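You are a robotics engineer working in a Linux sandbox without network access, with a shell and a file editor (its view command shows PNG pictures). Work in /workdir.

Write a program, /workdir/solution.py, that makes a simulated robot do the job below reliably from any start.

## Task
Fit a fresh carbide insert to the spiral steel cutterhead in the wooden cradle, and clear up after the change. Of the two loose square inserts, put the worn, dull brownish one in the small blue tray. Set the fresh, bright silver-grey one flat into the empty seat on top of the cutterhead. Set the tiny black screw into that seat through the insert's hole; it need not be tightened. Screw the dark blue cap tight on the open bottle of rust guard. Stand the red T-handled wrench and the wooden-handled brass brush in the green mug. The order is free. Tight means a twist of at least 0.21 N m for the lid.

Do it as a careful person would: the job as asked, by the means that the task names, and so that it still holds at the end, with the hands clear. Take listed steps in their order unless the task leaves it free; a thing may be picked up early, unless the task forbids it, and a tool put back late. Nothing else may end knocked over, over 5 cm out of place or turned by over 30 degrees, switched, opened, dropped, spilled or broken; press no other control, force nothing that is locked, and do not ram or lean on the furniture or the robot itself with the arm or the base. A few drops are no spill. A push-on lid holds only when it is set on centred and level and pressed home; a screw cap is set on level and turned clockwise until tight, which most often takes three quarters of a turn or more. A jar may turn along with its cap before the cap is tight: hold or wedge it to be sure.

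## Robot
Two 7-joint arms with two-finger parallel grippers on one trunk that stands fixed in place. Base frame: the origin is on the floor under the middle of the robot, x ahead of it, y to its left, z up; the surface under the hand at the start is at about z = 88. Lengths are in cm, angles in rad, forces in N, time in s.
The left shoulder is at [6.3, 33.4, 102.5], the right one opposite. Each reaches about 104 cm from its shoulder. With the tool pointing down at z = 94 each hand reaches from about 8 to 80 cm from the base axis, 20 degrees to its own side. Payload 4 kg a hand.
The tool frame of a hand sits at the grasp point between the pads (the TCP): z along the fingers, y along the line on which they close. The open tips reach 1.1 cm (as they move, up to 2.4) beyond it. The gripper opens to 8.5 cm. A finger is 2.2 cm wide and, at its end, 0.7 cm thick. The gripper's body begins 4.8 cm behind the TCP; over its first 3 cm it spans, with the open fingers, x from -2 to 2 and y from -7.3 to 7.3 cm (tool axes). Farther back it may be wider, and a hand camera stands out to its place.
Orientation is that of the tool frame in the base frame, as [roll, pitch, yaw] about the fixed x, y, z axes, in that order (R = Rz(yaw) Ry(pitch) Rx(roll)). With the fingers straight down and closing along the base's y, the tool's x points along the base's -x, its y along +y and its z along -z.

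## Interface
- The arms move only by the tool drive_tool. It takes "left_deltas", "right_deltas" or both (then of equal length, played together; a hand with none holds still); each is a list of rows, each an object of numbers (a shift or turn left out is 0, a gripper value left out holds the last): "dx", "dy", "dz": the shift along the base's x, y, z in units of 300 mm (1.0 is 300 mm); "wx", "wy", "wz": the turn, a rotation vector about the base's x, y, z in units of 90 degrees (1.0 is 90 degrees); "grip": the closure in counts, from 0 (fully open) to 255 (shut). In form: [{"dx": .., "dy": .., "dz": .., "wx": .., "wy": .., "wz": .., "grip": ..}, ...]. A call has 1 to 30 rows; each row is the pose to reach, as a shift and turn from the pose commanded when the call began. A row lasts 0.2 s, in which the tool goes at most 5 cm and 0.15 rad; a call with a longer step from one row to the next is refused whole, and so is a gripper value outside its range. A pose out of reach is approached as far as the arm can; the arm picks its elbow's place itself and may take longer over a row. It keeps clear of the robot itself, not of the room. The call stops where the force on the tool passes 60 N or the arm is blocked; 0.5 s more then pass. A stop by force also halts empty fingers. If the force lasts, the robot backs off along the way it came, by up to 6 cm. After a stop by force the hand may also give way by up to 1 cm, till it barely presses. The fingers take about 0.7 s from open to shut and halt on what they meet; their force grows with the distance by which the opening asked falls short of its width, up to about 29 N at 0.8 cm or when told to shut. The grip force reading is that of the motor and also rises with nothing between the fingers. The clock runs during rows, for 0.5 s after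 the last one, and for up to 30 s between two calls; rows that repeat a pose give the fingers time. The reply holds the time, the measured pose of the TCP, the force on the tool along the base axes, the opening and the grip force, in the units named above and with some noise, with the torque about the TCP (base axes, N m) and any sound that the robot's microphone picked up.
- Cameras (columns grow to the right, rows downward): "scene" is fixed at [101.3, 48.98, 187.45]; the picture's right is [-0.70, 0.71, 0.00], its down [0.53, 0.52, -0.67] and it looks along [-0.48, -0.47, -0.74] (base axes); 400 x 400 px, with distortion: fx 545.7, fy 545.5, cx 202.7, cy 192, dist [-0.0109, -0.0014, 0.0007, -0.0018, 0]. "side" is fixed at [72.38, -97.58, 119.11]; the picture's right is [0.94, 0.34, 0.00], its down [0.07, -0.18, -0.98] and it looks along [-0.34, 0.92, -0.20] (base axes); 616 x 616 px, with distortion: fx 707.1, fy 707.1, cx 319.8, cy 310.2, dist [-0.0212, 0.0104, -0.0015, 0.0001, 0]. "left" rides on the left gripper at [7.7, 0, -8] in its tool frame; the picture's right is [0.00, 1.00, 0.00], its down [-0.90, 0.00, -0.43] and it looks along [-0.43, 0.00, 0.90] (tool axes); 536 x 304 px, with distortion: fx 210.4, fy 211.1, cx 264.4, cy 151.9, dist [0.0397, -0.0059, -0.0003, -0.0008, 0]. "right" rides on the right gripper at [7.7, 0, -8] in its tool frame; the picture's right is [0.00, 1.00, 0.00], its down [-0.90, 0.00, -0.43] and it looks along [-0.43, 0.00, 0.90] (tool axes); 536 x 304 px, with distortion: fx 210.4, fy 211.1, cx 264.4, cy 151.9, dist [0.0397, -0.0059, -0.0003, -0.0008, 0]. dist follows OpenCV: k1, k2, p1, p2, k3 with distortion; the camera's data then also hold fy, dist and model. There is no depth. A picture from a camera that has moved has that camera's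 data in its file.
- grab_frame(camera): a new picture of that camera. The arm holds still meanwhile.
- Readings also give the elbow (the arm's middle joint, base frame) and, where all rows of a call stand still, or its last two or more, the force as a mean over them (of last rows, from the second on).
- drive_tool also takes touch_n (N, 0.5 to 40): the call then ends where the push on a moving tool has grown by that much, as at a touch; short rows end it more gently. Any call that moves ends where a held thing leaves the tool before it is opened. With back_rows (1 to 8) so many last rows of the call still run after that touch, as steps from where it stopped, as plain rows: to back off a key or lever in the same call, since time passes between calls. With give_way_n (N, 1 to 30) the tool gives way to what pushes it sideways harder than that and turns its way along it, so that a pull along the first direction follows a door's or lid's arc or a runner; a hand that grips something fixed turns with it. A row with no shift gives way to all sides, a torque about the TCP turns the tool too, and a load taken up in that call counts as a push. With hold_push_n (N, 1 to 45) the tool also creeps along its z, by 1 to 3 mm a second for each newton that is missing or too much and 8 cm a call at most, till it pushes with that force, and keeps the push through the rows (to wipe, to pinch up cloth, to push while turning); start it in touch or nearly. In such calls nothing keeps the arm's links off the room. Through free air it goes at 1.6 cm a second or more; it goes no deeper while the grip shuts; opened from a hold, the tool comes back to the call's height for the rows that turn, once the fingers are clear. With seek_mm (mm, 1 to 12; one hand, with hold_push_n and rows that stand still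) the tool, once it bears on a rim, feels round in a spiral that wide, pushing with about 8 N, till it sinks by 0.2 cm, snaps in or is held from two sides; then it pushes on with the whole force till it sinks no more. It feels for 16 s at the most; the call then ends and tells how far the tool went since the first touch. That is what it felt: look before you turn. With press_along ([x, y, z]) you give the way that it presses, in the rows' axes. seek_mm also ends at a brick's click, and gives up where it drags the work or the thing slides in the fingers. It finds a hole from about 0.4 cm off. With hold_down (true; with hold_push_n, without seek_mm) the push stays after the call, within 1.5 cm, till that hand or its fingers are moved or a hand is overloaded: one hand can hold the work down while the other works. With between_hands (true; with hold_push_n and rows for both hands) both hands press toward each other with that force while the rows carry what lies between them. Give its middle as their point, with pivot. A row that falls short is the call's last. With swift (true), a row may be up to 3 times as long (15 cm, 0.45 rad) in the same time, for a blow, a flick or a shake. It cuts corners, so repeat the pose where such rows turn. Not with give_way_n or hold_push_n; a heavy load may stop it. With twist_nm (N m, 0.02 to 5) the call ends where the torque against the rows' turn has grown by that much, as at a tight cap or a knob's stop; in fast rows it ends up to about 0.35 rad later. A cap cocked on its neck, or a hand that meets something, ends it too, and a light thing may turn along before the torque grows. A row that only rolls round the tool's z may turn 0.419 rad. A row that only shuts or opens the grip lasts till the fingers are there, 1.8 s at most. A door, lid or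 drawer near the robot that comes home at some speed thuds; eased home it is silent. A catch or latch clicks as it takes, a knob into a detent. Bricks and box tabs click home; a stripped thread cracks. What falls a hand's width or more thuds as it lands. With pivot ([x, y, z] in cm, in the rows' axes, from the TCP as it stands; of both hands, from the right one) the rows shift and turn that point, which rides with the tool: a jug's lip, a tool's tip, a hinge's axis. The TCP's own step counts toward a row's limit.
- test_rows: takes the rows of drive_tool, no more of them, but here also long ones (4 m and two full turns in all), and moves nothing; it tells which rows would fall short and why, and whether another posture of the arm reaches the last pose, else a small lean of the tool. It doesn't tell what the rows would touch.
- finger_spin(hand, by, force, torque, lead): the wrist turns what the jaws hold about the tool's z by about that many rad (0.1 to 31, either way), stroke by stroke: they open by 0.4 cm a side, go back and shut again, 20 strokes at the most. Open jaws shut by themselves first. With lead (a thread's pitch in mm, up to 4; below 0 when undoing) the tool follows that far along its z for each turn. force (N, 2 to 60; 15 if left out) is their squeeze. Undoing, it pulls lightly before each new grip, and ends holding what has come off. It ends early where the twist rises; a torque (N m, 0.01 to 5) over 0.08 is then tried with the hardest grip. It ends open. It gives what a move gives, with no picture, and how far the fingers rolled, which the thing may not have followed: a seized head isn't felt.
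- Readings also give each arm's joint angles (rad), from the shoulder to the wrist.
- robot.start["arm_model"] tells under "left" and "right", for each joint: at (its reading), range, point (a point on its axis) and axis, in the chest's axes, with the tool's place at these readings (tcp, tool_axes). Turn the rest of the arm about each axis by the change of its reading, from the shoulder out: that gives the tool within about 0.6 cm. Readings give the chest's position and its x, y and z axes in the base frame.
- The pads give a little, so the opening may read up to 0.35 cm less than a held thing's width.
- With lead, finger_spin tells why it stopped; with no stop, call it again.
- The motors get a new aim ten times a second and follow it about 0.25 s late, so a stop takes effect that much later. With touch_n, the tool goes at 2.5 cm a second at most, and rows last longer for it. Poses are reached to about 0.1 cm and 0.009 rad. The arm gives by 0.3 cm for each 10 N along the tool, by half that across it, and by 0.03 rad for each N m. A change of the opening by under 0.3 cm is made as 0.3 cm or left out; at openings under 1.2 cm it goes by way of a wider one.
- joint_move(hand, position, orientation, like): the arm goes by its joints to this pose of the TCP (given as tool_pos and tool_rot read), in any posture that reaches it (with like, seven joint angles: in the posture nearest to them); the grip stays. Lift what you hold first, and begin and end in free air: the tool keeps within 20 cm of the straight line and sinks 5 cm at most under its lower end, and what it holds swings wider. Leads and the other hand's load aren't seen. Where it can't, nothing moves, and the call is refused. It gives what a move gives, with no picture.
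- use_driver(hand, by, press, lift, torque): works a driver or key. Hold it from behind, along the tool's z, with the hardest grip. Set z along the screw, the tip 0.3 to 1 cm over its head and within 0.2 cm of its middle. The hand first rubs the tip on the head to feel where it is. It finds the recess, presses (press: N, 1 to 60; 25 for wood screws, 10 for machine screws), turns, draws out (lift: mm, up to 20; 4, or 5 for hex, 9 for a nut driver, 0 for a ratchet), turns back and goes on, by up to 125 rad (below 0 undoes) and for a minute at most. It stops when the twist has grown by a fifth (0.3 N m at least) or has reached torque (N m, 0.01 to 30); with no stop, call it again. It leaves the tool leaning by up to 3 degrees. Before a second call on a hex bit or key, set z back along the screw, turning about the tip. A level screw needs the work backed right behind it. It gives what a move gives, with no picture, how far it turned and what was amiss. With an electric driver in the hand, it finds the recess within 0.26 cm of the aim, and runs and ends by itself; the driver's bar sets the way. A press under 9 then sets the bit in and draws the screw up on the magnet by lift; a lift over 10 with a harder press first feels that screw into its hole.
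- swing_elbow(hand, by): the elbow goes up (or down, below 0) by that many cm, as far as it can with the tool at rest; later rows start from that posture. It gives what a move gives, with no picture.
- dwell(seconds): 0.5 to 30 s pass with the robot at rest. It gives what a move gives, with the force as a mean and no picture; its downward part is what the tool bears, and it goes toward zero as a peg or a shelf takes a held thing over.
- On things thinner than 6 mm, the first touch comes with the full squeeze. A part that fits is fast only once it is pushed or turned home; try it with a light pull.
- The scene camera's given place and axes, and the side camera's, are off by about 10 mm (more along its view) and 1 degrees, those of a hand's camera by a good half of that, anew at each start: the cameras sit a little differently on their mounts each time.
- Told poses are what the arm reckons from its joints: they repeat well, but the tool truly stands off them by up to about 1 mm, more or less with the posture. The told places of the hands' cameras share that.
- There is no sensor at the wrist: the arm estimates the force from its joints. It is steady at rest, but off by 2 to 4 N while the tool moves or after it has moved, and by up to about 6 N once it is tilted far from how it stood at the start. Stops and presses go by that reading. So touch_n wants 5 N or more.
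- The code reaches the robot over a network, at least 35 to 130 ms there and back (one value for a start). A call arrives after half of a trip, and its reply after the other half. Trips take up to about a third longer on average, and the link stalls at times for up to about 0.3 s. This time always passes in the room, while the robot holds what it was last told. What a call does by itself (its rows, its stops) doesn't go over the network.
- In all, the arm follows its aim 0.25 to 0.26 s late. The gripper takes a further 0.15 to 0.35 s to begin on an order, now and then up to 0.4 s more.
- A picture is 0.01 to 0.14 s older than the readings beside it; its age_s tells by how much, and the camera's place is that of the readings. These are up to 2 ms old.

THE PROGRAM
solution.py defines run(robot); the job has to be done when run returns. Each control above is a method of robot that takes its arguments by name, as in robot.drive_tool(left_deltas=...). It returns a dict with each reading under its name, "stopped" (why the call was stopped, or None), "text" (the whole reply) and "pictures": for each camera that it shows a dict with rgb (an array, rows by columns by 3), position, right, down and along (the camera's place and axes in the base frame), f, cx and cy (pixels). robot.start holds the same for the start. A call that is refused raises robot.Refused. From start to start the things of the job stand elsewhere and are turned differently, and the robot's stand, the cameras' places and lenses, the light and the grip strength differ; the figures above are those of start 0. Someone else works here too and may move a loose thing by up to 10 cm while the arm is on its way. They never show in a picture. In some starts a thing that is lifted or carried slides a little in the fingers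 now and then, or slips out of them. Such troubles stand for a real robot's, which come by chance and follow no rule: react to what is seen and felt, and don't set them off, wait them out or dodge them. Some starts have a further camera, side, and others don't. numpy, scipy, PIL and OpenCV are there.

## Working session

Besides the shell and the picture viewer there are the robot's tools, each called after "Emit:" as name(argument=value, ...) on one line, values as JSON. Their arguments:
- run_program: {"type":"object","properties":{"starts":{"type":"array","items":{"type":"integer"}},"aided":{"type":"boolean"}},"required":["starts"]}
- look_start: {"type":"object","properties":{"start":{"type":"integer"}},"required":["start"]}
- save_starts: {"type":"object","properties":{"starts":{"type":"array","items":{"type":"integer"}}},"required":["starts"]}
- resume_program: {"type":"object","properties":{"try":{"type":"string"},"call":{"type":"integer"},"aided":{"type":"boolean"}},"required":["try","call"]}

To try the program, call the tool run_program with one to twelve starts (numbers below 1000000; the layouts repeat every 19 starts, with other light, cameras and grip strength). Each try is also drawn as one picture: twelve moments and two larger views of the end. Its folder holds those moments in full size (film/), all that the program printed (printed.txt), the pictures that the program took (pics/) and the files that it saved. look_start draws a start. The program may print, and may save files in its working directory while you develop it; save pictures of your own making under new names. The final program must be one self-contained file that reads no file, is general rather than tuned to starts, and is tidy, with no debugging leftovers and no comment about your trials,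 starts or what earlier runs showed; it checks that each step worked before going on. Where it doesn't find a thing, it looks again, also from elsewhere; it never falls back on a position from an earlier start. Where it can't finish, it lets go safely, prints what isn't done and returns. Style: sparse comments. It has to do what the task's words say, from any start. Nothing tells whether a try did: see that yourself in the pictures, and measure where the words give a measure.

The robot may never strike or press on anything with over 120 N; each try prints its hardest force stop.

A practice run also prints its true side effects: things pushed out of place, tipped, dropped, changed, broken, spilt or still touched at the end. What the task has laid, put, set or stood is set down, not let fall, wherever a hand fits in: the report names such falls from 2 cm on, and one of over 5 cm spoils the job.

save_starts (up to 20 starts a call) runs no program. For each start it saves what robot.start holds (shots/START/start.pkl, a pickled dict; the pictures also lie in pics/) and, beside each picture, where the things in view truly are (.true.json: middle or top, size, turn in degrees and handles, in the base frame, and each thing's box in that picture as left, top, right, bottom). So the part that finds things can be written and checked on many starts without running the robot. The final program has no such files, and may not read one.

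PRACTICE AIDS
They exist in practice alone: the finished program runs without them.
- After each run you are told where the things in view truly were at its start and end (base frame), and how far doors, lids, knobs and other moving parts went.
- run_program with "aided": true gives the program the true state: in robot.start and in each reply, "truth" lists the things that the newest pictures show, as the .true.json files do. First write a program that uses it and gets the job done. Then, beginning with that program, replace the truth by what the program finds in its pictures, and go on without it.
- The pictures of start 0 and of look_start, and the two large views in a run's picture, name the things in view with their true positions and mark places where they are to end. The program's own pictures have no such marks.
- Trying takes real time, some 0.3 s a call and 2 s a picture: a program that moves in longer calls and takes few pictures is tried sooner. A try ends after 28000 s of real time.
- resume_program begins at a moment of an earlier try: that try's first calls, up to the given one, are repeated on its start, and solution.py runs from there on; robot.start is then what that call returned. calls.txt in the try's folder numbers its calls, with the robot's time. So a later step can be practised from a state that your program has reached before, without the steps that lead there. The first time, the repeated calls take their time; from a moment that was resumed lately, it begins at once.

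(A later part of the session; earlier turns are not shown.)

```bash
cd /workdir && sed -n 621,1180p solution.py
```

```text
    """Convex bodies that cover the gripper closely."""
    h, tip = width / 2, fingertip(width)
    links = hand_balls(width)[:FINGER_BALLS:4]
    bodies = [brick((-1.15, 1.15), (h - 0.04, h + 0.75), (tip - 3.9, tip - 0.1)),
              brick((-0.9, 0.9), (h + 0.6, h + 1.4), (tip - 3.9, tip - 0.9)),
              np.vstack(shells(links[3:7])), np.vstack(shells(links[5:] + [0.2, 0, 0, 0.1]))]
    return [moved(body * [1, side, 1], pose) for body in bodies for side in (1, -1)]


class View:
    """A hand camera's picture with the camera's pose and what the robot itself hides in it."""

    def __init__(self, picture, arm):
        self.rgb = np.ascontiguousarray(picture["rgb"])
        self.focal = np.array([picture["f"], picture.get("fy", picture["f"])], float)
        self.middle = np.array([picture["cx"], picture["cy"]], float)
        self.dist = np.array(picture.get("dist", np.zeros(5)), float)
        self.tool, self.opening = arm.pose, arm.opening
        self.screens = hand_screens(arm.opening, arm.pose) + shells(arm.other.body(laden=False))
        self.adopt(arm.mount, arm.wood)

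    def adopt(self, mount, wood):
        (self.position, self.axes), self.wood = compose(self.tool, mount), wood

    def without(self, bodies):
        """The same view with these convex bodies screened off too."""
        view = copy(self)
        view.paints, view.screens = self.paints, self.screens + bodies
        vars(view).pop("free", None)
        return view

    def shades(self):
        """Light, warmth (red over blue) and greenness, on a log scale."""
        mix = np.array([[1 / 3, 1, -0.5], [1 / 3, 0, 1], [1 / 3, -1, -0.5]], np.float32)
        return np.log(cv2.GaussianBlur(self.rgb.astype(np.float32), (0, 0), 0.6) + 8) @ mix

    @cached_property
    def paints(self):
        """How much each pixel is of each colour, judged against the bench's wood."""
        light, warm, green = (self.shades() - self.wood).transpose(2, 0, 1)
        woody = ramp(np.abs(warm), 0.17, 0.09) * ramp(np.abs(green), 0.055, 0.03)
        light = light - np.median(np.r_[light[(woody > 0.8) & (light > -0.7)], np.zeros(500, np.float32)])
        edgy = ramp(np.hypot(*np.gradient(light)) + 2 * np.hypot(*np.gradient(warm)), 0.03, 0.1)
        redness = self.rgb.astype(np.float32) @ np.float32([1, 0, -0.6])
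        ground = cv2.morphologyEx(cv2.GaussianBlur(redness, (0, 0), 1.5), cv2.MORPH_CLOSE, np.ones((31, 31)))
        return {
            "dark": -light, "light": light, "tone": np.dstack([-light, -warm]), "edgy": edgy,
            "wood": woody * ramp(light, -0.55, -0.35) * ramp(cv2.GaussianBlur(edgy, (0, 0), 1.0), 0.6, 0.3),
            "black": ramp(light, -0.35, -0.9) * ramp(warm, 0.2, 0.05),
            "soot": ramp(redness / np.maximum(ground, 5), 0.75, 0.47),
            "navy": ramp(green, -0.055, -0.1) * ramp(warm, -0.1, -0.3) * ramp(light, -0.15, -0.4),
            "blue": ramp(warm, -0.45, -0.75) * ramp(green, -0.11, -0.06),
            "green": ramp(green, 0.12, 0.4) * ramp(warm, 0.25, 0.1),
            "red": ramp(green, -0.1, -0.35) * ramp(warm, -0.15, 0.1),
            "tan": ramp(warm, 0.08, 0.3) * ramp(green, -0.1, -0.01),
            "brass": ramp(warm, 0.08, 0.3) * ramp(green, 0.04, 0.11),
            "steel": ramp(warm, -0.1, -0.22) * ramp(warm, -0.5, -0.4) * ramp(np.abs(green + 0.03), 0.09, 0.05)}

    @cached_property
    def free(self):
        mask = np.ones(self.rgb.shape[:2], np.float32)
        for corners in self.screens:
            rays = corners - self.position
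            if (rays @ self.axes[:, 2] > 0.1 * np.linalg.norm(rays, axis=1)).all():
                cv2.fillConvexPoly(mask, cv2.convexHull(np.round(self.project(corners)).astype(np.int32)), 0)
        return mask

    def distort(self, x, y):
        k1, k2, p1, p2, k3 = self.dist
        r2 = np.minimum(x * x + y * y, 3.0)
        gain = 1 + r2 * (k1 + r2 * (k2 + r2 * k3))
        return (x * gain + 2 * p1 * x * y + p2 * (r2 + 2 * x * x),
                y * gain + 2 * p2 * x * y + p1 * (r2 + 2 * y * y))

    def project(self, points):
        c = (np.asarray(points, float) - self.position) @ self.axes
        depth = np.maximum(c[..., 2], 1e-2)
        return np.stack(self.distort(c[..., 0] / depth, c[..., 1] / depth), -1) * self.focal + self.middle

    def outline(self, corners):
        """Points round a convex body as seen from here, or along a single edge, and their outward normals."""
        pixels = self.project(corners)
        ring = [0, 1]
        if len(corners) > 2:
            ring = cv2.convexHull(np.clip(pixels, -3000, 3000).astype(np.float32), returnPoints=False)[:, 0]
            ring = np.r_[ring, ring[0]]
        way = np.r_[0, np.cumsum(np.linalg.norm(np.diff(pixels[ring], axis=0), axis=1))]
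        count = int(np.clip(way[-1] / 2, 5, 200))
        at = (np.arange(count) + 0.5) * way[-1] / count
        points, ahead = (np.stack([np.interp(at + more, way, axis) for axis in corners[ring].T], -1)
                         for more in (0, 0.2))
        along = self.project(ahead) - self.project(points)
        return points, along[:, ::-1] * [1, -1] / np.maximum(np.linalg.norm(along, axis=1, keepdims=True), 1e-9)

    def edges(self, paint, pixels, normals, reach):
        """How far along each normal the paint falls off most steeply, and by how much; nan where it is hidden."""
        steps = np.arange(-reach - 2, reach + 2.1, 0.25)
        across = pixels[:, None] + normals[:, None] * steps[:, None]
        fall = -8 * gaussian_filter1d(sample(self.paints[paint], across), 2.5, axis=1, order=1)
        if fall.ndim > 2:
            fall = np.linalg.norm(fall * [1, 2], axis=2)
        seen = sample(self.free, across) > 0.99
        usable = (seen[:, :-16] & seen[:, 8:-8] & seen[:, 16:]) * fall[:, 8:-8]
        peak = (usable * (1 - 0.4 * (steps[8:-8] / reach) ** 2)).argmax(1)
        rows = np.arange(len(peak))
        before, top, after = (fall[rows, peak + k] for k in (7, 8, 9))
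        offsets = steps[peak + 8] + np.clip((before - after) / np.minimum(before - 2 * top + after, -1e-6), -2, 2) / 8
        return offsets, np.where(seen[:, len(steps) // 2], usable[rows, peak], np.nan)


def snap(views, parts, frame, slack, reaches):
    """Move a frame within slack (three shifts, three turns) till its parts' outlines lie on the edges seen.

    Returns the frame and the share of the outline in sight that found its edge.
    """
    slack, gone, share = np.array(slack, float), np.zeros(6), 0.0
    for reach in reaches:
        found = []
        for view, (paint, corners) in product(views, parts):
            points, normals = view.outline(moved(corners, frame))
            pixels = view.project(points)
            moves = [axis for axis in frame[1].T] + [np.cross(axis, points - frame[0]) for axis in frame[1].T]
            rates = [((view.project(points + 1e-3 * move) - pixels) * normals).sum(1) * 1e3 for move in moves]
            found.append(np.c_[(*rates, *view.edges(paint, pixels, normals, reach))])
        found = np.vstack(found)
        found = found[np.isfinite(found[:, 7])]
        if len(found) < 8:
            return frame, 0.0
        rates, offsets, trust = found[:, :6] * slack, found[:, 6], ramp(found[:, 7], 0.04, 0.25)
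        step = np.zeros(6)
        for scale in (1.0, 0.5, 0.3, 0.2, 0.2, 0.2):
            weighted = rates.T * trust / (1 + ((offsets - rates @ step) / (scale * (reach + 1))) ** 2)
            step = np.linalg.solve(weighted @ rates + 4 * np.eye(6), weighted @ offsets - 4 * gone)
        gone += step
        frame = compose(frame, (step[:3] * slack[:3], turn(step[3:] * slack[3:])))
        share = float(np.mean((found[:, 7] > 0.08) & (np.abs(offsets - rates @ step) < 1.5)))
    return frame, share


def finger_edges(width):
    """Edges of the fingertips in the tool frame, their dark side to the right: those against the bench come first."""
    h, tip = width / 2, fingertip(width) + 0.035
    edges = np.array([[(-1.1, h, tip - 3.3), (-1.1, h, tip - 0.9)], [(-0.4, h, tip), (0.4, h, tip)],
                      [(1.015, h + 0.15, tip - 0.22), (1.015, h + 0.6, tip - 0.22)],
                      [(1.1, h + 0.13, tip - 0.8), (1.1, h + 0.13, tip - 3.5)],
                      [(1.1, h + 0.64, tip - 3.5), (1.1, h + 0.64, tip - 1.5)]])
    return [each for edge in edges for each in (edge, edge[::-1] * [1, -1, 1])]


TOPS = {"cap": CAP_TALL, "bottle": BOTTLE_TALL, "tray": TRAY_TALL, "mug": MUG_TALL, "seat": SEAT_HIGH,
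        "wrench": 0.97, "brush": 0.9, "worn": INSERT_THICK, "fresh": INSERT_THICK, "screw": SCREW_TALL}
SPECKS = ("worn", "fresh", "screw")
WHOLE_BENCH = (52.0, 0.0), (38.0, 66.0)
LEAST_SHARE = {"cap": 0.7, "bottle": 0.5, "tray": 0.6, "mug": 0.7, "seat": 0.8, "wrench": 0.6, "brush": 0.6,
               "worn": 0.35, "fresh": 0.35, "screw": 0.5}


def looks_of(name):
    """Convex parts of a thing in its spot's frame, each with its paint: (those to scan for, those to fit)."""
    if name == "cap":
        body = drum(CAP_WIDE / 2 - 0.04, 0.1 - CAP_TALL, 0)
        return [("navy", body), ("black", body)], [("black", body), ("tone", disc(CAP_WIDE / 2 - 0.04))]
    if name == "bottle":
        body, shoulder = ("black", drum(BOTTLE_WIDE / 2, -BOTTLE_TALL, -5.9)), disc(BOTTLE_WIDE / 2, -5.9)
        return ([body, ("navy", shoulder)],
                [body, ("navy", np.vstack([shoulder, disc(2.3, -4.0), disc(1.17)])), ("dark", disc(1.02))])
    if name == "tray":
        parts = [("blue", brick((-4.15, 4.15), (-2.9, 2.9), (0.2 - TRAY_TALL, 0), 0.4))]
        return parts, parts
    if name == "mug":
        wall = np.vstack([disc(MUG_WIDE / 2 + 0.1, -0.3), disc(MUG_WIDE / 2 - 0.1, 0.3 - MUG_TALL)])
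        return [("green", wall)], [("tone", wall), ("light", disc(MUG_WIDE / 2))]
    if name == "wrench":
        shaft = drum(0.26, -9.85, -1)[:, ::-1] @ turn([0, SHAFT_SLOPE, 0])
        parts = [("red", drum(0.97, -3.9, 3.9)[:, [0, 2, 1]] + [11, 0, 0]), ("dark", shaft + [11, 0, 0])]
        return parts, parts
    if name == "brush":
        head, handle = (brick(xs, (-0.55, 0.55), (-0.8, 0.8), 0.3) for xs in ((0, 7.3), (6.7, 20)))
        bristles = brick((0.5, 7), (0.55, 2.0), (-0.6, 0.6))
        return ([("tan", np.vstack([head, handle])), ("brass", bristles)],
                [("tan", handle), ("tan", np.vstack([head, bristles]))])
    if name in SPECKS:
        head = [("dark", np.vstack([disc(SCREW_WIDE / 2 - 0.08), disc(0.2, -0.35)]))]
        plate = [("tone", brick((-0.75, 0.75), (-0.75, 0.75), (0, 0))), ("tone", disc(0.48))]
        return [("edgy", disc(0.8))], head if name == "screw" else plate
    helix = turn(UP * HELIX).T
    body = "steel", brick((-3, 3), (-7.3, 7.3), (-3.0, -2.0)) @ helix
    heads = [moved(disc(0.45, 3.2), (np.array([0, 1.98 * k, -2.975]), turn([0, 0.226 * k, 0]))) @ helix
             for k in (-3, -2, -1, 1, 2, 3)]
    return [body] + [("soot", head) for head in heads[:5]], [("dark", head) for head in heads]


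def lying(parts, spot):
    """Parts pitched and rolled as in a spot."""
    return [(paint, corners @ frame_of(spot._replace(yaw=0.0))[1].T) for paint, corners in parts]


def bench_grid(window, pace):
    xs, ys = (np.arange(middle - half, middle + half, pace) for middle, half in zip(*window))
    return np.stack(np.meshgrid(xs, ys, [0.0], indexing="ij"), -1)[:, :, 0]


def overhead(views, paint, points):
    """The sum of a paint at these points over the views, and how many of them see each point."""
    total = count = np.zeros(points.shape[:2], np.float32)
    for view in views:
        pixels = view.project(points)
        seen = sample(view.free, pixels)
        total, count = total + seen * sample(view.paints[paint], pixels), count + seen
    return total, count


def stencil(corners, pace):
    """A kernel for the mean over a part's footprint less the mean just round it."""
    reach = int((np.abs(corners[:, :2]).max() + 2) / pace)
    fine = np.zeros((8 * reach + 4,) * 2, np.float32)
    cv2.fillConvexPoly(fine, cv2.convexHull(np.round(4 * (corners[:, 1::-1] / pace + reach) + 1.5).astype(np.int32)), 1)
    inside = cv2.resize(fine, None, fx=0.25, fy=0.25, interpolation=cv2.INTER_AREA)
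    band = cv2.GaussianBlur(inside, (0, 0), min(0.7 / pace, 0.3 * math.sqrt(inside.sum()))) * (1 - inside)
    return inside / inside.sum() - band / band.sum()


def scan(views, parts, top, period, window, count, pace=0.3):
    """The places in a window of the bench where the views look most like these parts."""
    border = max(np.linalg.norm(corners[:, :2], axis=1).max() for _, corners in parts) + 1.5
    grid, layers = bench_grid((window[0], np.add(window[1], border)), pace), []
    for paint, corners in parts:
        low, high = corners[:, 2].min(), corners[:, 2].max()
        total, seen = overhead(views, paint, grid + UP * (top + (min(low + 1.5, (low + high) / 2))))
        layers.append((total / np.maximum(seen, 1), corners))
    yaws = np.arange(0, period, PI / 30)
    correlate = partial(cv2.filter2D, borderType=cv2.BORDER_CONSTANT)
    scores = np.array([np.prod([np.maximum(correlate(layer, -1, stencil(corners @ turn(UP * yaw).T, pace)), 0.02)
                                for layer, corners in layers], axis=0) for yaw in yaws]) ** (1 / len(layers))
    merit, spots = np.where((np.abs(grid[..., :2] - window[0]) <= window[1]).all(-1), scores.max(0), -9), []
    for _ in range(count):
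        at = np.unravel_index(merit.argmax(), merit.shape)
        spots.append(Spot(grid[at] + UP * top, yaws[scores[:, at[0], at[1]].argmax()], float(merit[at])))
        merit[np.linalg.norm(grid - grid[at], axis=-1) < 1.6] = -9
    return spots


def fitted(name, views, spot, propped=False):
    """The spot with its outline laid on the views' edges, scored by how much of it is there."""
    reaches = (4, 3, 2, 1.5) if name in ("seat", *SPECKS) else (8, 5, 3, 2, 1.5)
    slack = (1.5, 1.5, 0, 0, 0, 0 if name in ("cap", "bottle", "mug", "screw") else 0.2)
    if propped:
        slack, reaches = (1.5, 1.5, 2.0, 0.3, 0.2, 0.2), (16, 12, *reaches)
    (p, R), share = snap(views, lying(looks_of(name)[1], spot), (spot.p, turn(UP * spot.yaw)), slack, reaches)
    return spot_at((p, R @ frame_of(spot._replace(yaw=0.0))[1]), share)


def slid_fit(name, views, spot):
    """The spot of a lying tool that may have been shifted along its length."""
    along = frame_of(spot)[1][:, 0]
    spots = [fitted(name, views, spot._replace(p=spot.p + along * slide)) for slide in range(-6, 7)]
    return best((each.score - 0.04 * min(norm(each.p - spot.p), 1.5), each) for each in spots)[1]


def swung_fit(name, views, frame, tool):
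    """The frame of a held tool that may have slid or swung between the pads, and the share of its outline seen."""
    along, across = frame[1][:, 0], unit(np.cross(frame[1][:, 0], tool[1][:, 1]))
    pinch = frame[0] + along * ((backed(tool, -1.5)[0] - frame[0]) @ along)
    pads = pinch, np.array([along, np.cross(across, along), across]).T
    inside, options = compose(invert(pads), frame), []
< truncated lines 266-296 >
..., view.paints["tone"]))
        outer, clear = tone[:, -1], free[:, -1] > 0.99
        ground = (outer * clear).sum(1) / (clear.sum(1) + 1e-6)
        steps = np.linalg.norm((outer - np.roll(outer, 1, 1)) * clear * np.roll(clear, 1, 1) * [1, 2], axis=-1).mean(1)
        steps += 0.5 * ramp(np.linalg.norm((ground - [0.2, 0]) * [0.3, 1], axis=-1), 0.2, 0.5)
        weight = ramp(free.mean((1, 2, 3)), 0.6, 0.95) / (np.median(steps) + 0.02) ** 2
        tones = tones + weight[:, None, None, None] * (tone - ground[:, None, None]) * (free > 0.99)
        rough, total = rough + weight * steps, total + weight
    total = total * np.ones(len(centres))
    return tones * np.ones((len(centres), len(radii), len(angles), 2)) / total[:, None, None, None], rough / total


def examine(name, views, p):
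    """The best place near p for a tiny thing, scored from 0 to 1 by how much it looks like one."""
    centres, angles = bench_grid((p[:2], (0.66, 0.66)), 0.06).reshape(-1, 3) + UP * (BENCH + TOPS[name]), around(24)
    tones, rough = ring_tones(views, centres, angles)
    rings = tones.mean(2)
    dark, face = rings[..., 0].T, (rings[:, 2] - rings[:, 3]) * [1, 2]
    rim, edge = dark[1] - (dark[0] + dark[2]) / 2, np.linalg.norm(face, axis=1)
    at = np.argmax(dark[0] + dark[1] - dark[2] if name == "screw" else rim + edge)
    plain = ramp(rough[at], 0.09, 0.04)
    if name == "screw":
        blot = ramp(dark[0, at], 0.5, 0.85) * ramp(dark[1, at], 0.2, 0.4) * ramp(edge[at], 0.45, 0.3)
        return Spot(centres[at], 0.0, plain * blot * ramp(abs(dark[3, at]), 0.3, 0.15))
    corners = tones[at, 3] @ (face[at] * [1, 2]) @ np.exp(4j * angles)
    cool = rings[at, 2, 1]
    kind = ramp(cool, 0.07, 0.17) if name == "fresh" else ramp(cool, 0.2, 0.11) * ramp(dark[1, at], 0.1, 0.2)
    even = ramp(np.abs(tones[at, 2, :, 0] - dark[2, at]).mean(), 0.3, 0.18)
    holed = ramp(dark[0, at], 0.62, 0.36) * ramp(rim[at] + edge[at], 0.08, 0.2)
    return Spot(centres[at], np.angle(corners) / 4 + PI / 4, plain * even * kind * holed)


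def poll(name, views, p):
    """As examine, but each view has its own vote, since an insert's face shines differently in each."""
    votes, weights = [(0.0, Spot(p))], 0.3
    for view in views:
        rings = view.project(np.array([disc(radius) + p for radius in (0.6, 1.6, 2.0)]))
        free, wood = sample(view.free, rings), sample(view.paints["wood"], rings)
        weight = ramp(free[0].mean(), 0.7, 1.0) * ramp(free[1].mean(), 0.4, 0.9)
        if weight > 0:
            spot, bare = examine(name, [view], p), np.average(wood[1:], weights=free[1:])
            votes.append((weight * spot.score * ramp(bare, 0.25, 0.65), spot))
            weights += weight
    return best(votes)[1]._replace(score=sum(vote for vote, _ in votes) / weights)


def recognise(views, p, names=SPECKS):
    """Which of the tiny things lies near p: (name, spot)."""
    guesses = [(name, (poll if len(views) > 1 and name != "screw" else examine)(name, views, p)) for name in names]
    spots = [(name, guess.score, fitted(name, views, guess)) for name, guess in guesses if guess.score > 0.2]
    options = [(merit * spot.score, name, spot) for name, merit, spot in spots if spot.score > 0.52]
    merit, name, spot = best(options or [(0.0, None, Spot(p))])
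    return name, spot._replace(score=merit)


def sightings(name, views, window, count, props=(0.0,)):
    """Where in a window of the bench the views show a thing, flat or propped this high: (merit, spot) pairs."""
    if name in SPECKS:
        guesses = scan(views, looks_of(name)[0], BENCH + INSERT_THICK, 1e-6, window, 3 * count)
        # From afar a hint will do, since a close look comes before any grip.
        least = LEAST_SHARE[name] / (2 if window is WHOLE_BENCH else 1)
        return [(spot.score, spot) for kind, spot in (recognise(views, guess.p) for guess in guesses)
                if kind == name and spot.score > least]
    found, period = [], {"seat": PI, "mug": 1e-6}.get(name, SYMMETRY[name])
    for prop in props:
        for high, roll in RESTS.get(name, [(TOPS[name], 0.0)]):
            parts = lying(looks_of(name)[0], Spot(np.zeros(3), roll=roll))
            for guess in scan(views, parts, BENCH + high + prop, period, window, count):
                spot = fitted(name, views, guess._replace(yaw=wrap(guess.yaw, period), roll=roll), prop > 0)
                if name == "seat":
                    # The views of two arms may disagree by more than its fine outline allows.
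                    alone = [fitted(name, [view], spot).score for view in views]
                    spot = spot._replace(score=(spot.score + np.median([share for share in alone if share] or [0])) / 2)
                sunk = prop and min(z - radius for *_, z, radius in placed(RODS[name], frame_of(spot))) < BENCH - 0.4
                if spot.score > LEAST_SHARE[name] and not sunk:
                    found.append((guess.score * (spot.score - 0.08 * (prop > 0)) ** 2, spot))
        if any(spot.score > 0.82 for _, spot in found):
            break
    return found


def screw_fit(views, spots, reach=0.9, pace=0.04):
    """The one of these spots of the screw, shifted within reach, whose silhouette the views show best."""
    options, rim = [], round(reach / pace)
    head, shank = np.vstack([drum(SCREW_WIDE / 2, -0.06, 0), disc(SHANK / 2, -0.34)]), drum(SHANK / 2, -SCREW_TALL, 0)
    correlate = partial(cv2.matchTemplate, method=cv2.TM_CCORR)
    for spot in spots:
        grid = bench_grid((spot.p[:2], (1.6 + reach,) * 2), pace) + UP * spot.p[2]
        shared, total = 0.0, 0.1 / pace ** 2
        for view in views:
            free, seen = (sample(image, view.project(grid)) for image in (view.free, view.paints["soot"]))
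            shape = np.zeros_like(seen)
            for corners in (head, shank):
                rays = moved(corners, frame_of(spot)) - view.position
                flat = view.position + rays * (spot.p[2] - view.position[2]) / rays[:, 2:] - grid[0, 0]
                hull = cv2.convexHull(np.round(flat[:, 1::-1] * 16 / pace).astype(np.int32))
                cv2.fillConvexPoly(shape, hull, 1, shift=4)
            shape = cv2.GaussianBlur(shape, (0, 0), 0.06 / pace)[rim:-rim, rim:-rim]
            near = ramp(cv2.GaussianBlur(shape, (0, 0), 0.25 / pace), 0.03, 0.15)
            shared = shared + 2 * correlate(free * seen, shape)
            total = total + correlate(free, shape ** 2) + correlate(free * seen ** 2, near)
        match = shared / total
        at = np.unravel_index(match.argmax(), match.shape)
        shift = np.r_[np.subtract(at, rim) * pace, 0]
        options.append((match[at], spot._replace(p=spot.p + shift, score=float(match[at]))))
    return best(options)[1]


def screw_seated(view, screw):
    """Whether the dark screw fills the insert's hole and stands out of it."""
    parts = [("dark", drum(0.47, -0.52, 0))]
    (p, _), share = snap([view], parts, frame_of(screw), (1.5, 1.5, 0, 0, 0, 0), (4, 3, 2, 1.5))
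    head, face = (np.median(sample(view.paints["dark"], view.project(ring[None] + p)))
                  for ring in (disc(0.2, -0.22), disc(0.65, -0.52)))
    return share > 0.55 and apart(p, screw.p) < 0.2 and 2 * head - face > 1.7


def bodies_of(name, frame, margin=0.3):
    """Convex bodies that cover a thing."""
    return [moved(np.vstack(shells(np.c_[corners, np.full(len(corners), margin)])), frame)
            for _, corners in looks_of(name)[1]]


def near_edge(views):
    """The x at which the bench's wood begins."""
    grid = bench_grid(WHOLE_BENCH, 0.5)
    wood, seen = overhead(views, "wood", grid + UP * BENCH)
    return grid[np.argmax(wood.sum(1) > 0.4 * seen.sum(1)), 0, 0]


def carve(views, known, edge, pace=0.5):
    """Distance to all that stands on the bench and is not of its wood in any view, known shapes aside."""
    grid = bench_grid(WHOLE_BENCH, pace)
    layers = [overhead(views, "wood", grid + UP * (BENCH + 0.7 + pace * level)) for level in range(7)]
    solid = np.logical_and.accumulate([(seen > 0.9) & (wood < 0.3 + 0.05 * seen) for wood, seen in layers])
    solid &= (grid[..., 0] > edge + 0.7) & (np.min([shape(grid + UP * BENCH) for shape in known], axis=0) > 1.5)
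    solid = np.array([cv2.morphologyEx(layer.astype(np.uint8), cv2.MORPH_OPEN, np.ones((3, 3))) for layer in solid])
    field = distance_transform_edt(np.pad(solid, ((0, 30), (0, 0), (0, 0))) == 0) * pace - pace / 2
    origin = grid[0, 0] + UP * (BENCH + 0.7)

    def distance(points):
        cells = np.moveaxis((points - origin)[..., [2, 0, 1]] / pace, -1, 0).reshape(3, -1)
        return map_coordinates(field, cells, order=1, mode="nearest").reshape(points.shape[:-1])
    return distance


def standing(name, views, mug):
    """The likeliest frame of a tool that stands in the mug, and how much of its upper part is seen there."""
    feet, heads = ((heading(around(count)) * np.array(radii)[:, None, None]).reshape(-1, 3)
                   for count, radii in ((18, (0.8, 2.0, 3.1)), (30, (0.5, 1.3, 2.1, 2.9, 3.7, 4.5))))
    along = (heads + UP * 10 - feet[:, None]).reshape(-1, 3)
    across = np.cross(UP, along) + [1e-6, 0, 0]
    frames = np.stack([along, across, np.cross(along, across)], -1)
    frames /= np.linalg.norm(frames, axis=1, keepdims=True)
    feet = np.repeat(feet, len(heads), 0) + at_height(mug.p, BENCH + MUG_FLOOR + 0.2)
    marks = RODS[name][RODS[name][:, 0] > 10.5]
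    marks = (marks[:, None, :3] + 0.55 * marks[:, None, 3:] * np.vstack([np.eye(3), -np.eye(3)])).reshape(-1, 3)
    paint = "red" if name == "wrench" else "tan"
    total, seen = overhead(views, paint, feet[:, None] + marks @ frames.transpose(0, 2, 1))
    merit = total.sum(1) / np.maximum(seen.sum(1), 1.5 * len(marks))
    at, top = merit.argmax(), np.array([11.0, 0, 0])
    parts, frame = [(paint, corners - top) for paint, corners in looks_of(name)[1]], (feet[at], frames[at])
    frame, _ = snap(views, parts, (moved(top, frame), frame[1]), (1, 1, 1, 0.2, 0.04, 0.1), (12, 8, 5, 3, 2))
    return compose(frame, (-top, np.eye(3))), merit[at]


class Cell:
    """The robot and what it knows of the bench."""

    def __init__(self, robot):
        self.robot, self.state = robot, dict(robot.start)
        self.arms = right, left = Arm(self, "right"), Arm(self, "left")
        right.other, left.other = left, right
        self.spots, self.lost, self.stood, self.surveys, self.edge = {}, defaultdict(list), {}, 0, 0.0
        self.shapes = {"robot": [post(np.array([-6.0, 0, 0]), 4.0, 250),
                                 *(post(arm.chain.shoulder, 6.0, arm.chain.shoulder[2] + 5) for arm in self.arms)]}

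    def call(self, name, **arguments):
        try:
            reply = getattr(self.robot, name)(**arguments)
        except self.robot.Refused as refusal:
            raise Trouble(f"{name} was refused: {refusal}") from refusal
        if "time_s" in reply:
            self.state.update(reply)
        return reply

    def note(self, name, spot):
        self.spots[name], self.shapes[name] = spot, shapes_of(name, spot)
        return spot

    def lose(self, name, frame):
        """Forget a thing's place but for where to look for it first."""
        self.spots.pop(name, None)
        self.lost[name].append(moved(RODS[name][:, :3].mean(0), frame) if name in RODS else frame[0])

    def distance(self, points, skip=(), only=None):
        names = [name for name in self.shapes if name not in skip and (only is None or name in only)]
        return np.min([shape(points) for name in names for shape in self.shapes[name]], axis=0)

    def bodies(self, names):
        return [body for name in names for body in bodies_of(name, frame_of(self.spots[name]))]

    def sweep_bench(self, arm, shift):
        views = []
        arm.other.park()
        for i, (x, y) in enumerate(((36, 48), (60, 38), (36, 26), (62, 16), (36, 4), (60, -4))):
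            if i % 3 == 0:
                arm.grip(2.3 if i else WIDE)
            eye = np.array([x, y * arm.sign, BENCH + 33]) + shift
            arm.go(arm.eye_pose(eye, attitude(-arm.sign * PI / 2, 0.44)))
            views.append(arm.look())
        if arm.wood is None:
            arm.calibrate(views)
        return views

    def survey(self, *names):
        """Look over the whole bench, each time from other places."""
        shift = np.array([(0, 0, 0), (-10, 5, 0), (-5, -6, -2)][self.surveys % 3])
        self.surveys += 1
        views = [view for arm in self.arms[::-1] for view in self.sweep_bench(arm, shift)]
        for name in names:
            self.locate(name, views, WHOLE_BENCH, 12)
        return views

    def explore(self):
        """Find the things of the job, and map all else that stands on the bench."""
        views = []
        for _ in range(3):
            missing = [name for name in TOPS if name not in self.spots]
            if missing:
                with suppress(Trouble):
                    views += self.survey(*missing)
        loose = self.bodies(name for name in self.spots if name != "seat")
        views, fixed = [view.without(loose) for view in views], self.shapes.get("seat", self.shapes["robot"])
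        self.edge = near_edge(views)
        self.shapes["clutter"] = [carve(views, fixed, self.edge)]

    def locate(self, name, views, window, count, props=(0.0,)):
        """Note where the views show a thing in this window of the bench; None if they do not."""
        others = [other for other in self.spots if other != name]
        if name in SPECKS:
            views = [view.without(self.bodies(other for other in others if other not in SPECKS)) for view in views]
        found = [(merit / 2 ** sum(apart(spot.p, place) < 1.5 for place in self.lost[name]), spot)
                 for merit, spot in sightings(name, views, window, count, props)
                 if self.distance(spot.p - UP * 0.1, only=("robot", *others)) > 0]
        if not found:
            return None
        spot = best(found)[1]
        return self.note(name, spot._replace(yaw=handle_yaw(views, spot)) if name == "mug" else spot)

    def glance(self, arm):
        """A view with what the hands hold and what stands in the mug screened off."""
        held = [bodies_of(each.held.name, compose(each.pose, each.grasp), 0.1)
                for each in self.arms if each.held]
        return arm.look().without(sum(held + [bodies_of(name, frame, 0.4) for name, frame in self.stood.items()], []))

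    def sight(self, name, arm):
        """See from where the arm stands whether a thing is still in its place or near it."""
        views, known = [self.glance(arm)], self.find(name)
        if name == "screw":
            options = [(screw_fit(views, [known]), 0.72)]
        elif name in SPECKS:
            options = [(recognise(views, known.p, [name])[1], LEAST_SHARE[name]), (fitted(name, views, known), 0.8)]
        elif name in RODS:
            options = [(slid_fit(name, views, known), 0.42 if known.score < 0.8 else LEAST_SHARE[name])]
```

```bash
cd /workdir && sed -n 1181,1520p solution.py
```

```text
        else:
            options = [(fitted(name, views, known), LEAST_SHARE[name])]
        for spot, least in options:
            if spot.score > least and (apart(spot.p, known.p) < 1.2 or name in RODS and spot.score > 0.85):
                return self.note(name, spot)
        spot = None if name in RODS else self.locate(name, views, (known.p[:2], (12, 12)), 4)
        if spot is None:
            self.lose(name, frame_of(known))
        return spot

    def look_at(self, point, far, arm=None, unlike=(), ways=()):
        """Aim a camera at point from this far, unlike some views or along one of some ways; returns its arm."""
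        options, own = [], [name for name in self.shapes if self.distance(point, only=(name,)) < 0.3]
        for each in [arm] if arm else [each for each in self.arms if not each.held]:
            here = each.pose
            for yaw, lean in product(around(12), (-0.4, 0.15, 0.45, 0.8, 1.15)):
                R = attitude(yaw, lean)
                gaze = R @ each.mount[1] @ unit([0, -0.15, 1])
                pose = each.eye_pose(point - gaze * far, R)
                cost = norm(pose[0] - here[0]) / 150 + norm(turn_vector(R @ here[1].T)) / 12
                cost += min((0.7 - gaze @ way for way in ways), default=0.2 * abs(lean - 0.3))
                cost += 0.8 * (1 - each.outlook(pose, point, own))
                cost += sum(max(0.0, 0.6 - norm(unit(point - view.position) - gaze)) for view in unlike)
                ease = each.ease([pose], each.opening, each.load, want=4.0, company=bool(each.other.held))
                options.append((min(ease, 1.0) - cost, each, pose))
        options = ranked(option for option in options if option[0] > -1.5)[:8]
        if not options:
            raise Trouble("no way to look there")
        arm = options[0][1]
        arm.other.make_way()
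        poses = [pose for _, each, pose in options if each is arm]
        arm.go(next((pose for pose in poses if arm.can_go(pose)), poses[0]))
        return arm

    def search_round(self, name):
        half, props = (24, (0.0, 1.2, 3.0, 5.5)) if name in RODS else (16, (0.0,))
        views, place = [], at_height(self.lost[name][-1], BENCH + TOPS[name] / 2)
        for far in (30, 26, 34):
            views.append(self.glance(self.look_at(place, far + TOPS[name] / 2, unlike=views)))
            if len(views) > 1 + (name in RODS) and self.locate(name, views, (place[:2], (half, half)), 5, props):
                return

    def find(self, name):
        """Where a thing is; a lost one is sought round its last place first, unless that keeps misleading."""
        searches = [] if any(arm.held for arm in self.arms) else [self.survey] * 2
        if self.lost[name]:
            searches.insert(0 if len(self.lost[name]) % 3 else 1, self.search_round)
        for search in searches:
            if name not in self.spots:
                with suppress(Trouble):
                    search(name)
        if name not in self.spots:
            raise Trouble(f"the {name} is nowhere to be seen")
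        return self.spots[name]

    def inspect_screw(self):
        """See from three sides where the screw is and how it rests."""
        for first in around(12)[:4]:
            known, arm, views = self.find("screw"), None, []
            for way in heading(first + PI / 2 + around(3)):
                arm = self.look_at(known.p, 17, arm, views, [1.5 * way])
                views.append(self.glance(arm).without(self.bodies(name for name in self.spots if name not in SPECKS)))
            rests = [(ON_FOOT, 0.0), (ON_HEAD, 0.0), *product([ON_SIDE], around(48))]
            spot = screw_fit(views, [Spot(at_height(known.p, BENCH + high), yaw, pitch=pitch)
                                     for (high, pitch), yaw in rests])
            if spot.score > 0.72:
                return self.note("screw", spot)
            self.lose("screw", frame_of(known))
        raise Trouble("the screw cannot be made out")

    def measure_load(self, arm, views=()):
        """See where the held thing sits in the fingers; returns the share of its outline made out."""
        name, frame, views = arm.held.name, compose(arm.pose, arm.grasp), [arm.look(), *views]
        if name == "screw":
            spot = screw_fit(views, [spot_at(frame)], 0.6)
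            frame, share = frame_of(spot), spot.score
        elif name in RODS:
            frame, share = swung_fit(name, views, frame, arm.pose)
        else:
            frame, share = snap(views, looks_of(name)[1], frame, (0.3, 0.02, 0, 0, 0, 0), (5, 3, 2, 1.5))
        if share > (0.5 if name in RODS else 0.7):
            arm.grasp = compose(invert(arm.pose), frame)
        return share

    def check_load(self, arm):
        """The loss of the held thing is trouble."""
        name = arm.held.name
        felt = arm.opening > 0.25 and (name not in SPECKS or arm.squeeze > 0.6)
        if not (felt or name in SPECKS and arm.opening > 0.86 and self.measure_load(arm) > 0.78):
            self.lose(name, compose(arm.pose, arm.grasp))
            arm.held = None
            raise Trouble(f"the {name} slipped out")

    def confirm(self, name, arm, spot, within):
        """See that a thing rests where it was set; returns its spot."""
        view = arm.look()
        seen = fitted(name, [view], spot)
        if not (screw_seated(view, spot) if name == "screw" else seen.score > 0.45 and apart(seen.p, spot.p) < within):
            self.lose(name, frame_of(spot))
            raise Trouble(f"the {name} is not where it was set")
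        return seen

    def confirm_standing(self, name):
        """See from two sides that a tool stands in the mug, and note the room it takes."""
        mug = self.find("mug")
        views = [each.look() for each in self.arms]
        self.shapes[name] = [post(mug.p, 5.0, BENCH + (12.5 if name == "wrench" else 21))]
        for attempt in range(3):
            if attempt:
                views.append(self.look_at(mug.p, 30, unlike=views).look())
            frame, share = standing(name, views, mug)
            if share > 0.65:
                self.stood[name], self.shapes[name] = frame, [cloud(placed(RODS[name], frame))]
                return
        del self.shapes[name]
        self.lose(name, frame)
        raise Trouble(f"the {name} does not stand in the mug")


Plan = namedtuple("Plan", "score arm pose width direct name spot toppled", defaults=(False,))
TIPS_DOWN = BENCH + 2.38
OPENINGS = {"worn": 2.3, "fresh": 2.3, "screw": 1.9, "cap": 4.6}
RELEASES = {"worn": 2.3, "fresh": 1.9, "screw": 1.5, "cap": 5.0, "wrench": 1.4, "brush": 4.5}


def rod_grasps(name, spot):
    """Ways to grip a lying tool: (TCP pose, opening, whether it can be stood up from there)."""
    frame, level = frame_of(spot), frame_of(spot._replace(roll=0.0))[1]

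    def grasp(point, R, width, thick, aside=0.0, depth=0.8):
        point, R = moved(np.array(point), frame) + level[:, 1] * aside, level @ R
        corners = np.array(list(product((-0.7, 0.7), (-width / 2 - 0.7, width / 2 + 0.7), [fingertip(thick) - 0.4])))
        limits = (UP, point[2] - BENCH - 0.2), (level[:, 2], depth)
        advance = min(((corners @ R.T @ up).min() - 0.4 + room) / -(R[:, 2] @ up) for up, room in limits)
        return (point + R[:, 2] * advance, R), width

    def swung(roll, tilt, flip):
        return turn([roll, 0, 0]) @ turn([0, tilt, 0]) @ attitude(flip)

    for flip in (0, PI):
        if name == "wrench":
            for (x, tilt), roll in product(((7.6, 0.68), (7.85, 0.56)), (0, 0.15, -0.15)):
                yield *grasp((x, 0, 0), swung(roll, tilt, flip), 2.0, 0.55), True
            for x, tilt in product((7.0, 4.0), (0, -0.3, -0.6)):
                yield *grasp((x, 0, (x - 11) * SHAFT_SLOPE), swung(0, tilt, flip), 2.0, 0.55), False
            for y, roll in product((-2.4, 2.4), (0, 0.35, -0.35, 0.65, -0.65)):
                yield *grasp((11, y, 0), swung(roll, 0, flip + PI / 2), 3.6, 2.0), False
            continue
        thick = 1.1 + 0.7 * abs(math.sin(spot.roll))
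        for x, tilt, roll in product((14.0, 17.5, 11.5, 9.0), (0.65, 0.45, 0.25, 0.0, -0.4), (0, 0.22, -0.22)):
            yield *grasp((x, 0, 0), swung(roll, tilt, flip), thick + 1.2, thick), x > 11 and tilt >= 0
        for tilt, roll in product((0.0, 0.4, -0.4), (0.36, -0.36)):
            if thick > 1.5:
                yield *grasp((3.8, 1.3, 0), swung(roll, tilt, flip), 2.4, 1.2, depth=1.1), False
            else:
                for x in (9.0, 12.0, 16.0):
                    yield *grasp((x, 0, 0), swung(roll, tilt, flip), 4.0, thick, -2.6 * roll), False


def on_end(facing):
    """The axes of a tool that stands upright, held by a hand that points along facing."""
    return np.array([UP, np.cross(UP, heading(facing)), -heading(facing)]).T


def aligned(grasp):
    """The brush's frame in the hand once the pads have turned its flat sides to them and centred it."""
    p, R = grasp
    R = R @ turn([wrap(math.atan2(R[1, 2], R[1, 1]), PI / 2), 0, 0])
    return p * [1, 0, 1], R


class Job(Cell):
    """The steps of the job."""

    def __init__(self, robot):
        super().__init__(robot)
        self.misses, self.overturned = [], False

    def goal_poses(self, name):
        """Tool poses at which a small thing can be set into its place."""
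        if name == "worn":
            tray = self.find("tray")
            return [(at_height(tray.p, TIPS_DOWN + TRAY_FLOOR + 0.25), attitude(tray.yaw + a)) for a in around(8)]
        if name == "cap":
            return [(self.find("bottle").p + UP * 2, attitude(a)) for a in around(8)]
        seat = self.find("seat")
        return [(seat.p + UP * 2.6, attitude(seat.yaw + a)) for a in (PI / 2, -PI / 2)]

    def goal_pose(self, name, arm):
        skip = {"worn": "tray", "cap": "bottle"}.get(name, "seat"), name
        return best((arm.ease([pose, raised(pose, 4)], OPENINGS[name], skip=skip), pose)
                    for pose in self.goal_poses(name))

    def misses_at(self, pose):
        return sum(norm(pose[0] - p) < 1.5 and norm(pose[1] - R) < 0.5 for p, R in self.misses)

    def access(self, arm, name, spot, pose, width):
        """How well the arm can come down to this grip on a small thing and see it on the way."""
        poses = [raised(pose, 0.5), backed(pose, 3), raised(backed(pose, 3), 2.5)]
        ease = arm.ease(poses, width, skip=(name,))
        if ease < -3:
            return ease
        screened = 1 - min(arm.outlook(each, spot.p, (name,)) for each in poses[1:])
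        return ease + min(ease, 0.0) - 0.5 * (ease < 0.15) - 1.5 * screened - 0.25 * self.misses_at(pose)

    def plan_small(self, name, spot):
        plans, width, yaws = [], OPENINGS[name], spot.yaw + around(4 if name in ("worn", "fresh") else 16)
        for arm in self.arms:
            there = self.goal_pose(name, arm)[0]
            if name == "cap":
                there = min(there, self.holds(arm.other)[0][0])
            for yaw, lean in product(yaws, (0, 0.22, -0.22, 0.42, -0.42)):
                R = attitude(yaw, lean)
                corner = R @ [-0.6 * np.sign(lean), 0, TIPS_DOWN - BENCH - 0.5]
                pose = at_height(spot.p, BENCH + 0.5) - corner, R
                here = self.access(arm, name, spot, pose, width)
                direct = there > -1 and not lean
                if direct:
                    score = here + 0.5 * min(there, 1.1)
                else:
                    score = min(here, 0.6) - 0.3 - 0.3 * abs(lean) - (there < -1)
                plans.append(Plan(score, arm, pose, width, direct, name, spot._replace(yaw=yaw)))
        return best(plans)

    def plan_toppled(self, name, spot):
        """Here a direct grip turns the insert over, or tips the screw from head to side or from side to foot."""
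        if name == "fresh":
            grips = [(yaw, attitude(yaw, 0.9), (-0.8, 0, 2.15), 0.2, True) for yaw in spot.yaw + around(4)]
        elif spot.pitch > 2.5:
            grips = [(yaw, attitude(yaw, -0.45), (0.15, 0, 2.39), 0.42, True) for yaw in around(16)]
        else:
            grips = [(spot.yaw, attitude(spot.yaw + flip, lean), (-0.7 * np.sign(lean), 0, 2.05), ON_SIDE[0],
                      lean > 0.8) for flip, lean in ((PI, 0.87), *product((0, PI), (0, 0.4, -0.4)))]
        plans, width = [], OPENINGS[name]
        for arm, (yaw, R, contact, high, direct) in product(self.arms, grips):
            pose = at_height(spot.p, BENCH + high) - R @ contact, R
            ease = self.access(arm, name, spot, pose, width)
            plans.append(Plan(ease - 0.9 * (not direct), arm, pose, width, direct, name, spot._replace(yaw=yaw), True))
        return best(plans)

    def holds(self, arm, company=False):
        """Poses for a hand round the bottle, each with its ease, the best first."""
        bottle = self.find("bottle")
        poses = [(at_height(bottle.p, BENCH + high), attitude(yaw, PI / 2 - slant))
                 for yaw in around(24) for high, slant in ((7.5, 0.25), (7.0, 0.42))]
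        ease = partial(arm.ease, width=WIDE, skip=("bottle", "cap"), want=3.0, company=company)
        return ranked((ease([pose, backed(pose, 6), backed(pose, 11)]), pose) for pose in poses)

    def stand_frame(self, name, facing):
        """Where to stand a tool for a hand that points along facing: (room on the way down, frame)."""
        floor, ahead, upright = at_height(self.find("mug").p, BENCH + MUG_FLOOR + 0.2), heading(facing), on_end(facing)
        if name == "wrench":
            return 1.0, (floor - ahead * 3.0 + upright[:, 1] * 0.8, turn(np.cross(UP, ahead) * 0.54) @ upright)
        section = RODS[name][RODS[name][:, 0] < 1.0]
        shifts = (heading(around(18)) * np.arange(0.3, 2.2, 0.3)[:, None, None]).reshape(-1, 1, 1, 3)
        feet = floor - upright @ section[:, :3].mean(0) * [1, 1, 0] + shifts
        passing = feet + np.outer(np.arange(0, 12, 0.6), UP)[:, None] + section[:, :3] @ upright.T
        rooms = (self.distance(passing, only=("mug", "wrench")) - section[:, 3]).min((1, 2))
        return rooms.max(), (feet[rooms.argmax(), 0, 0], upright)

    def plan_stand(self, name, arm, grip):
        """The best tool pose for standing up a tool that is held at grip (the TCP in its frame)."""
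        options = []
        for facing in around(24):
            pose = compose((self.find("mug").p - UP * 8.6, on_end(facing)), grip)
            if name == "brush" and min(arm.chain.comfort(pose), arm.chain.comfort(raised(pose, 12))) < 0:
                continue
            room, frame = self.stand_frame(name, facing)
            pose = compose(frame, grip)
            poses = [raised(pose, by) for by in (0, 4, 8, 12)] + [backed(pose, by) for by in (1.5, 3, 7)]
            ease = arm.ease(poses, RELEASES[name], skip=(name,), want=0.25 if name == "wrench" else 1.5)
            turning = 0.05 * norm(pose[1] - arm.pose[1]) if arm.held else 0.0
            options.append((ease - 1.5 * max(0.0, 0.7 - room) - turning - 0.4 * self.misses_at(pose), pose))
        return best(options or [(-9.0, None)])

    def plan_rod(self, name, spot):
        plans = []
        for arm, (pose, width, direct) in product(self.arms, rod_grasps(name, spot)):
            ease = arm.ease([pose, backed(pose, 3), raised(backed(pose, 3), 3)], width, skip=(name,), want=1.0)
            plans.append(Plan(ease - 0.7 * self.misses_at(pose), arm, pose, width, direct, name, spot))
        plans = ranked(plans)
        options = [plans[0]._replace(score=plans[0].score - 1.5, direct=False)]
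        for plan in [plan for plan in plans if plan.direct and plan.score > 0]:
            if plan.score <= best(options).score:
                break
            grip = compose(invert(frame_of(spot)), plan.pose)
            score = min(plan.score, self.plan_stand(name, plan.arm, grip)[0])
            if score > -0.15:
                options.append(plan._replace(score=score))
            if score > 0.8:
                break
        return best(options)

    def plan(self, name, spot):
        if name in RODS:
            return self.plan_rod(name, spot)
        toppled = spot.pitch > 0.5 or name == "fresh" and self.overturned
        return self.plan_toppled(name, spot) if toppled else self.plan_small(name, spot)

    def approach(self, name):
        """Bring a hand close over a thing, looking again as it comes; returns the plan to grip it."""
        for _ in range(6):
            plan = self.plan(name, self.inspect_screw() if name == "screw" else self.find(name))
            if plan.score < (-2.2 if name in RODS else -3.0):
                self.lose(name, frame_of(plan.spot))
                break
            arm = plan.arm
            grip = compose(invert(frame_of(plan.spot)), plan.pose)
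            arm.other.park()
            arm.grip(plan.width)
            arm.go(raised(backed(plan.pose, 3), 2.5))
            for high in (3.0, 1.8):
                seen = self.sight(name, arm)
                if seen is None or apart(seen.p, plan.spot.p) > 1.2:
                    break
                seen = seen._replace(yaw=plan.spot.yaw + wrap(seen.yaw - plan.spot.yaw, SYMMETRY[name]))
                if abs(seen.yaw - plan.spot.yaw) > 0.3:
                    break
                plan = plan._replace(spot=seen, pose=compose(frame_of(seen), grip))
                if high < 2:
                    return plan
                arm.line(backed(plan.pose, 2.0), 1.5)
            arm.line(raised(arm.pose, 3))
        raise Trouble(f"no way to get at the {name}")

    def squeeze_lightly(self, arm, size, ask, least, **options):
        """Close on a tiny part with little force: a hard grip shoots it out."""
        floor = arm.pose[0][2]
        for _ in range(7):
            arm.grip(size + 0.4, 4, **options)
            arm.grip(ask, 4, **options)
            if least < arm.squeeze < 12 or arm.pose[0][2] > floor + 0.17:
                return
            ask, least = ask + (0.02 if arm.squeeze >= 12 else -0.02), 0.85 * least
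        if arm.squeeze >= 12:
            arm.grip(ask, 4, **options)

    def take(self, name):
        """Grip a thing and lift it a little; returns the arm that holds it."""
        plan = self.approach(name)
```

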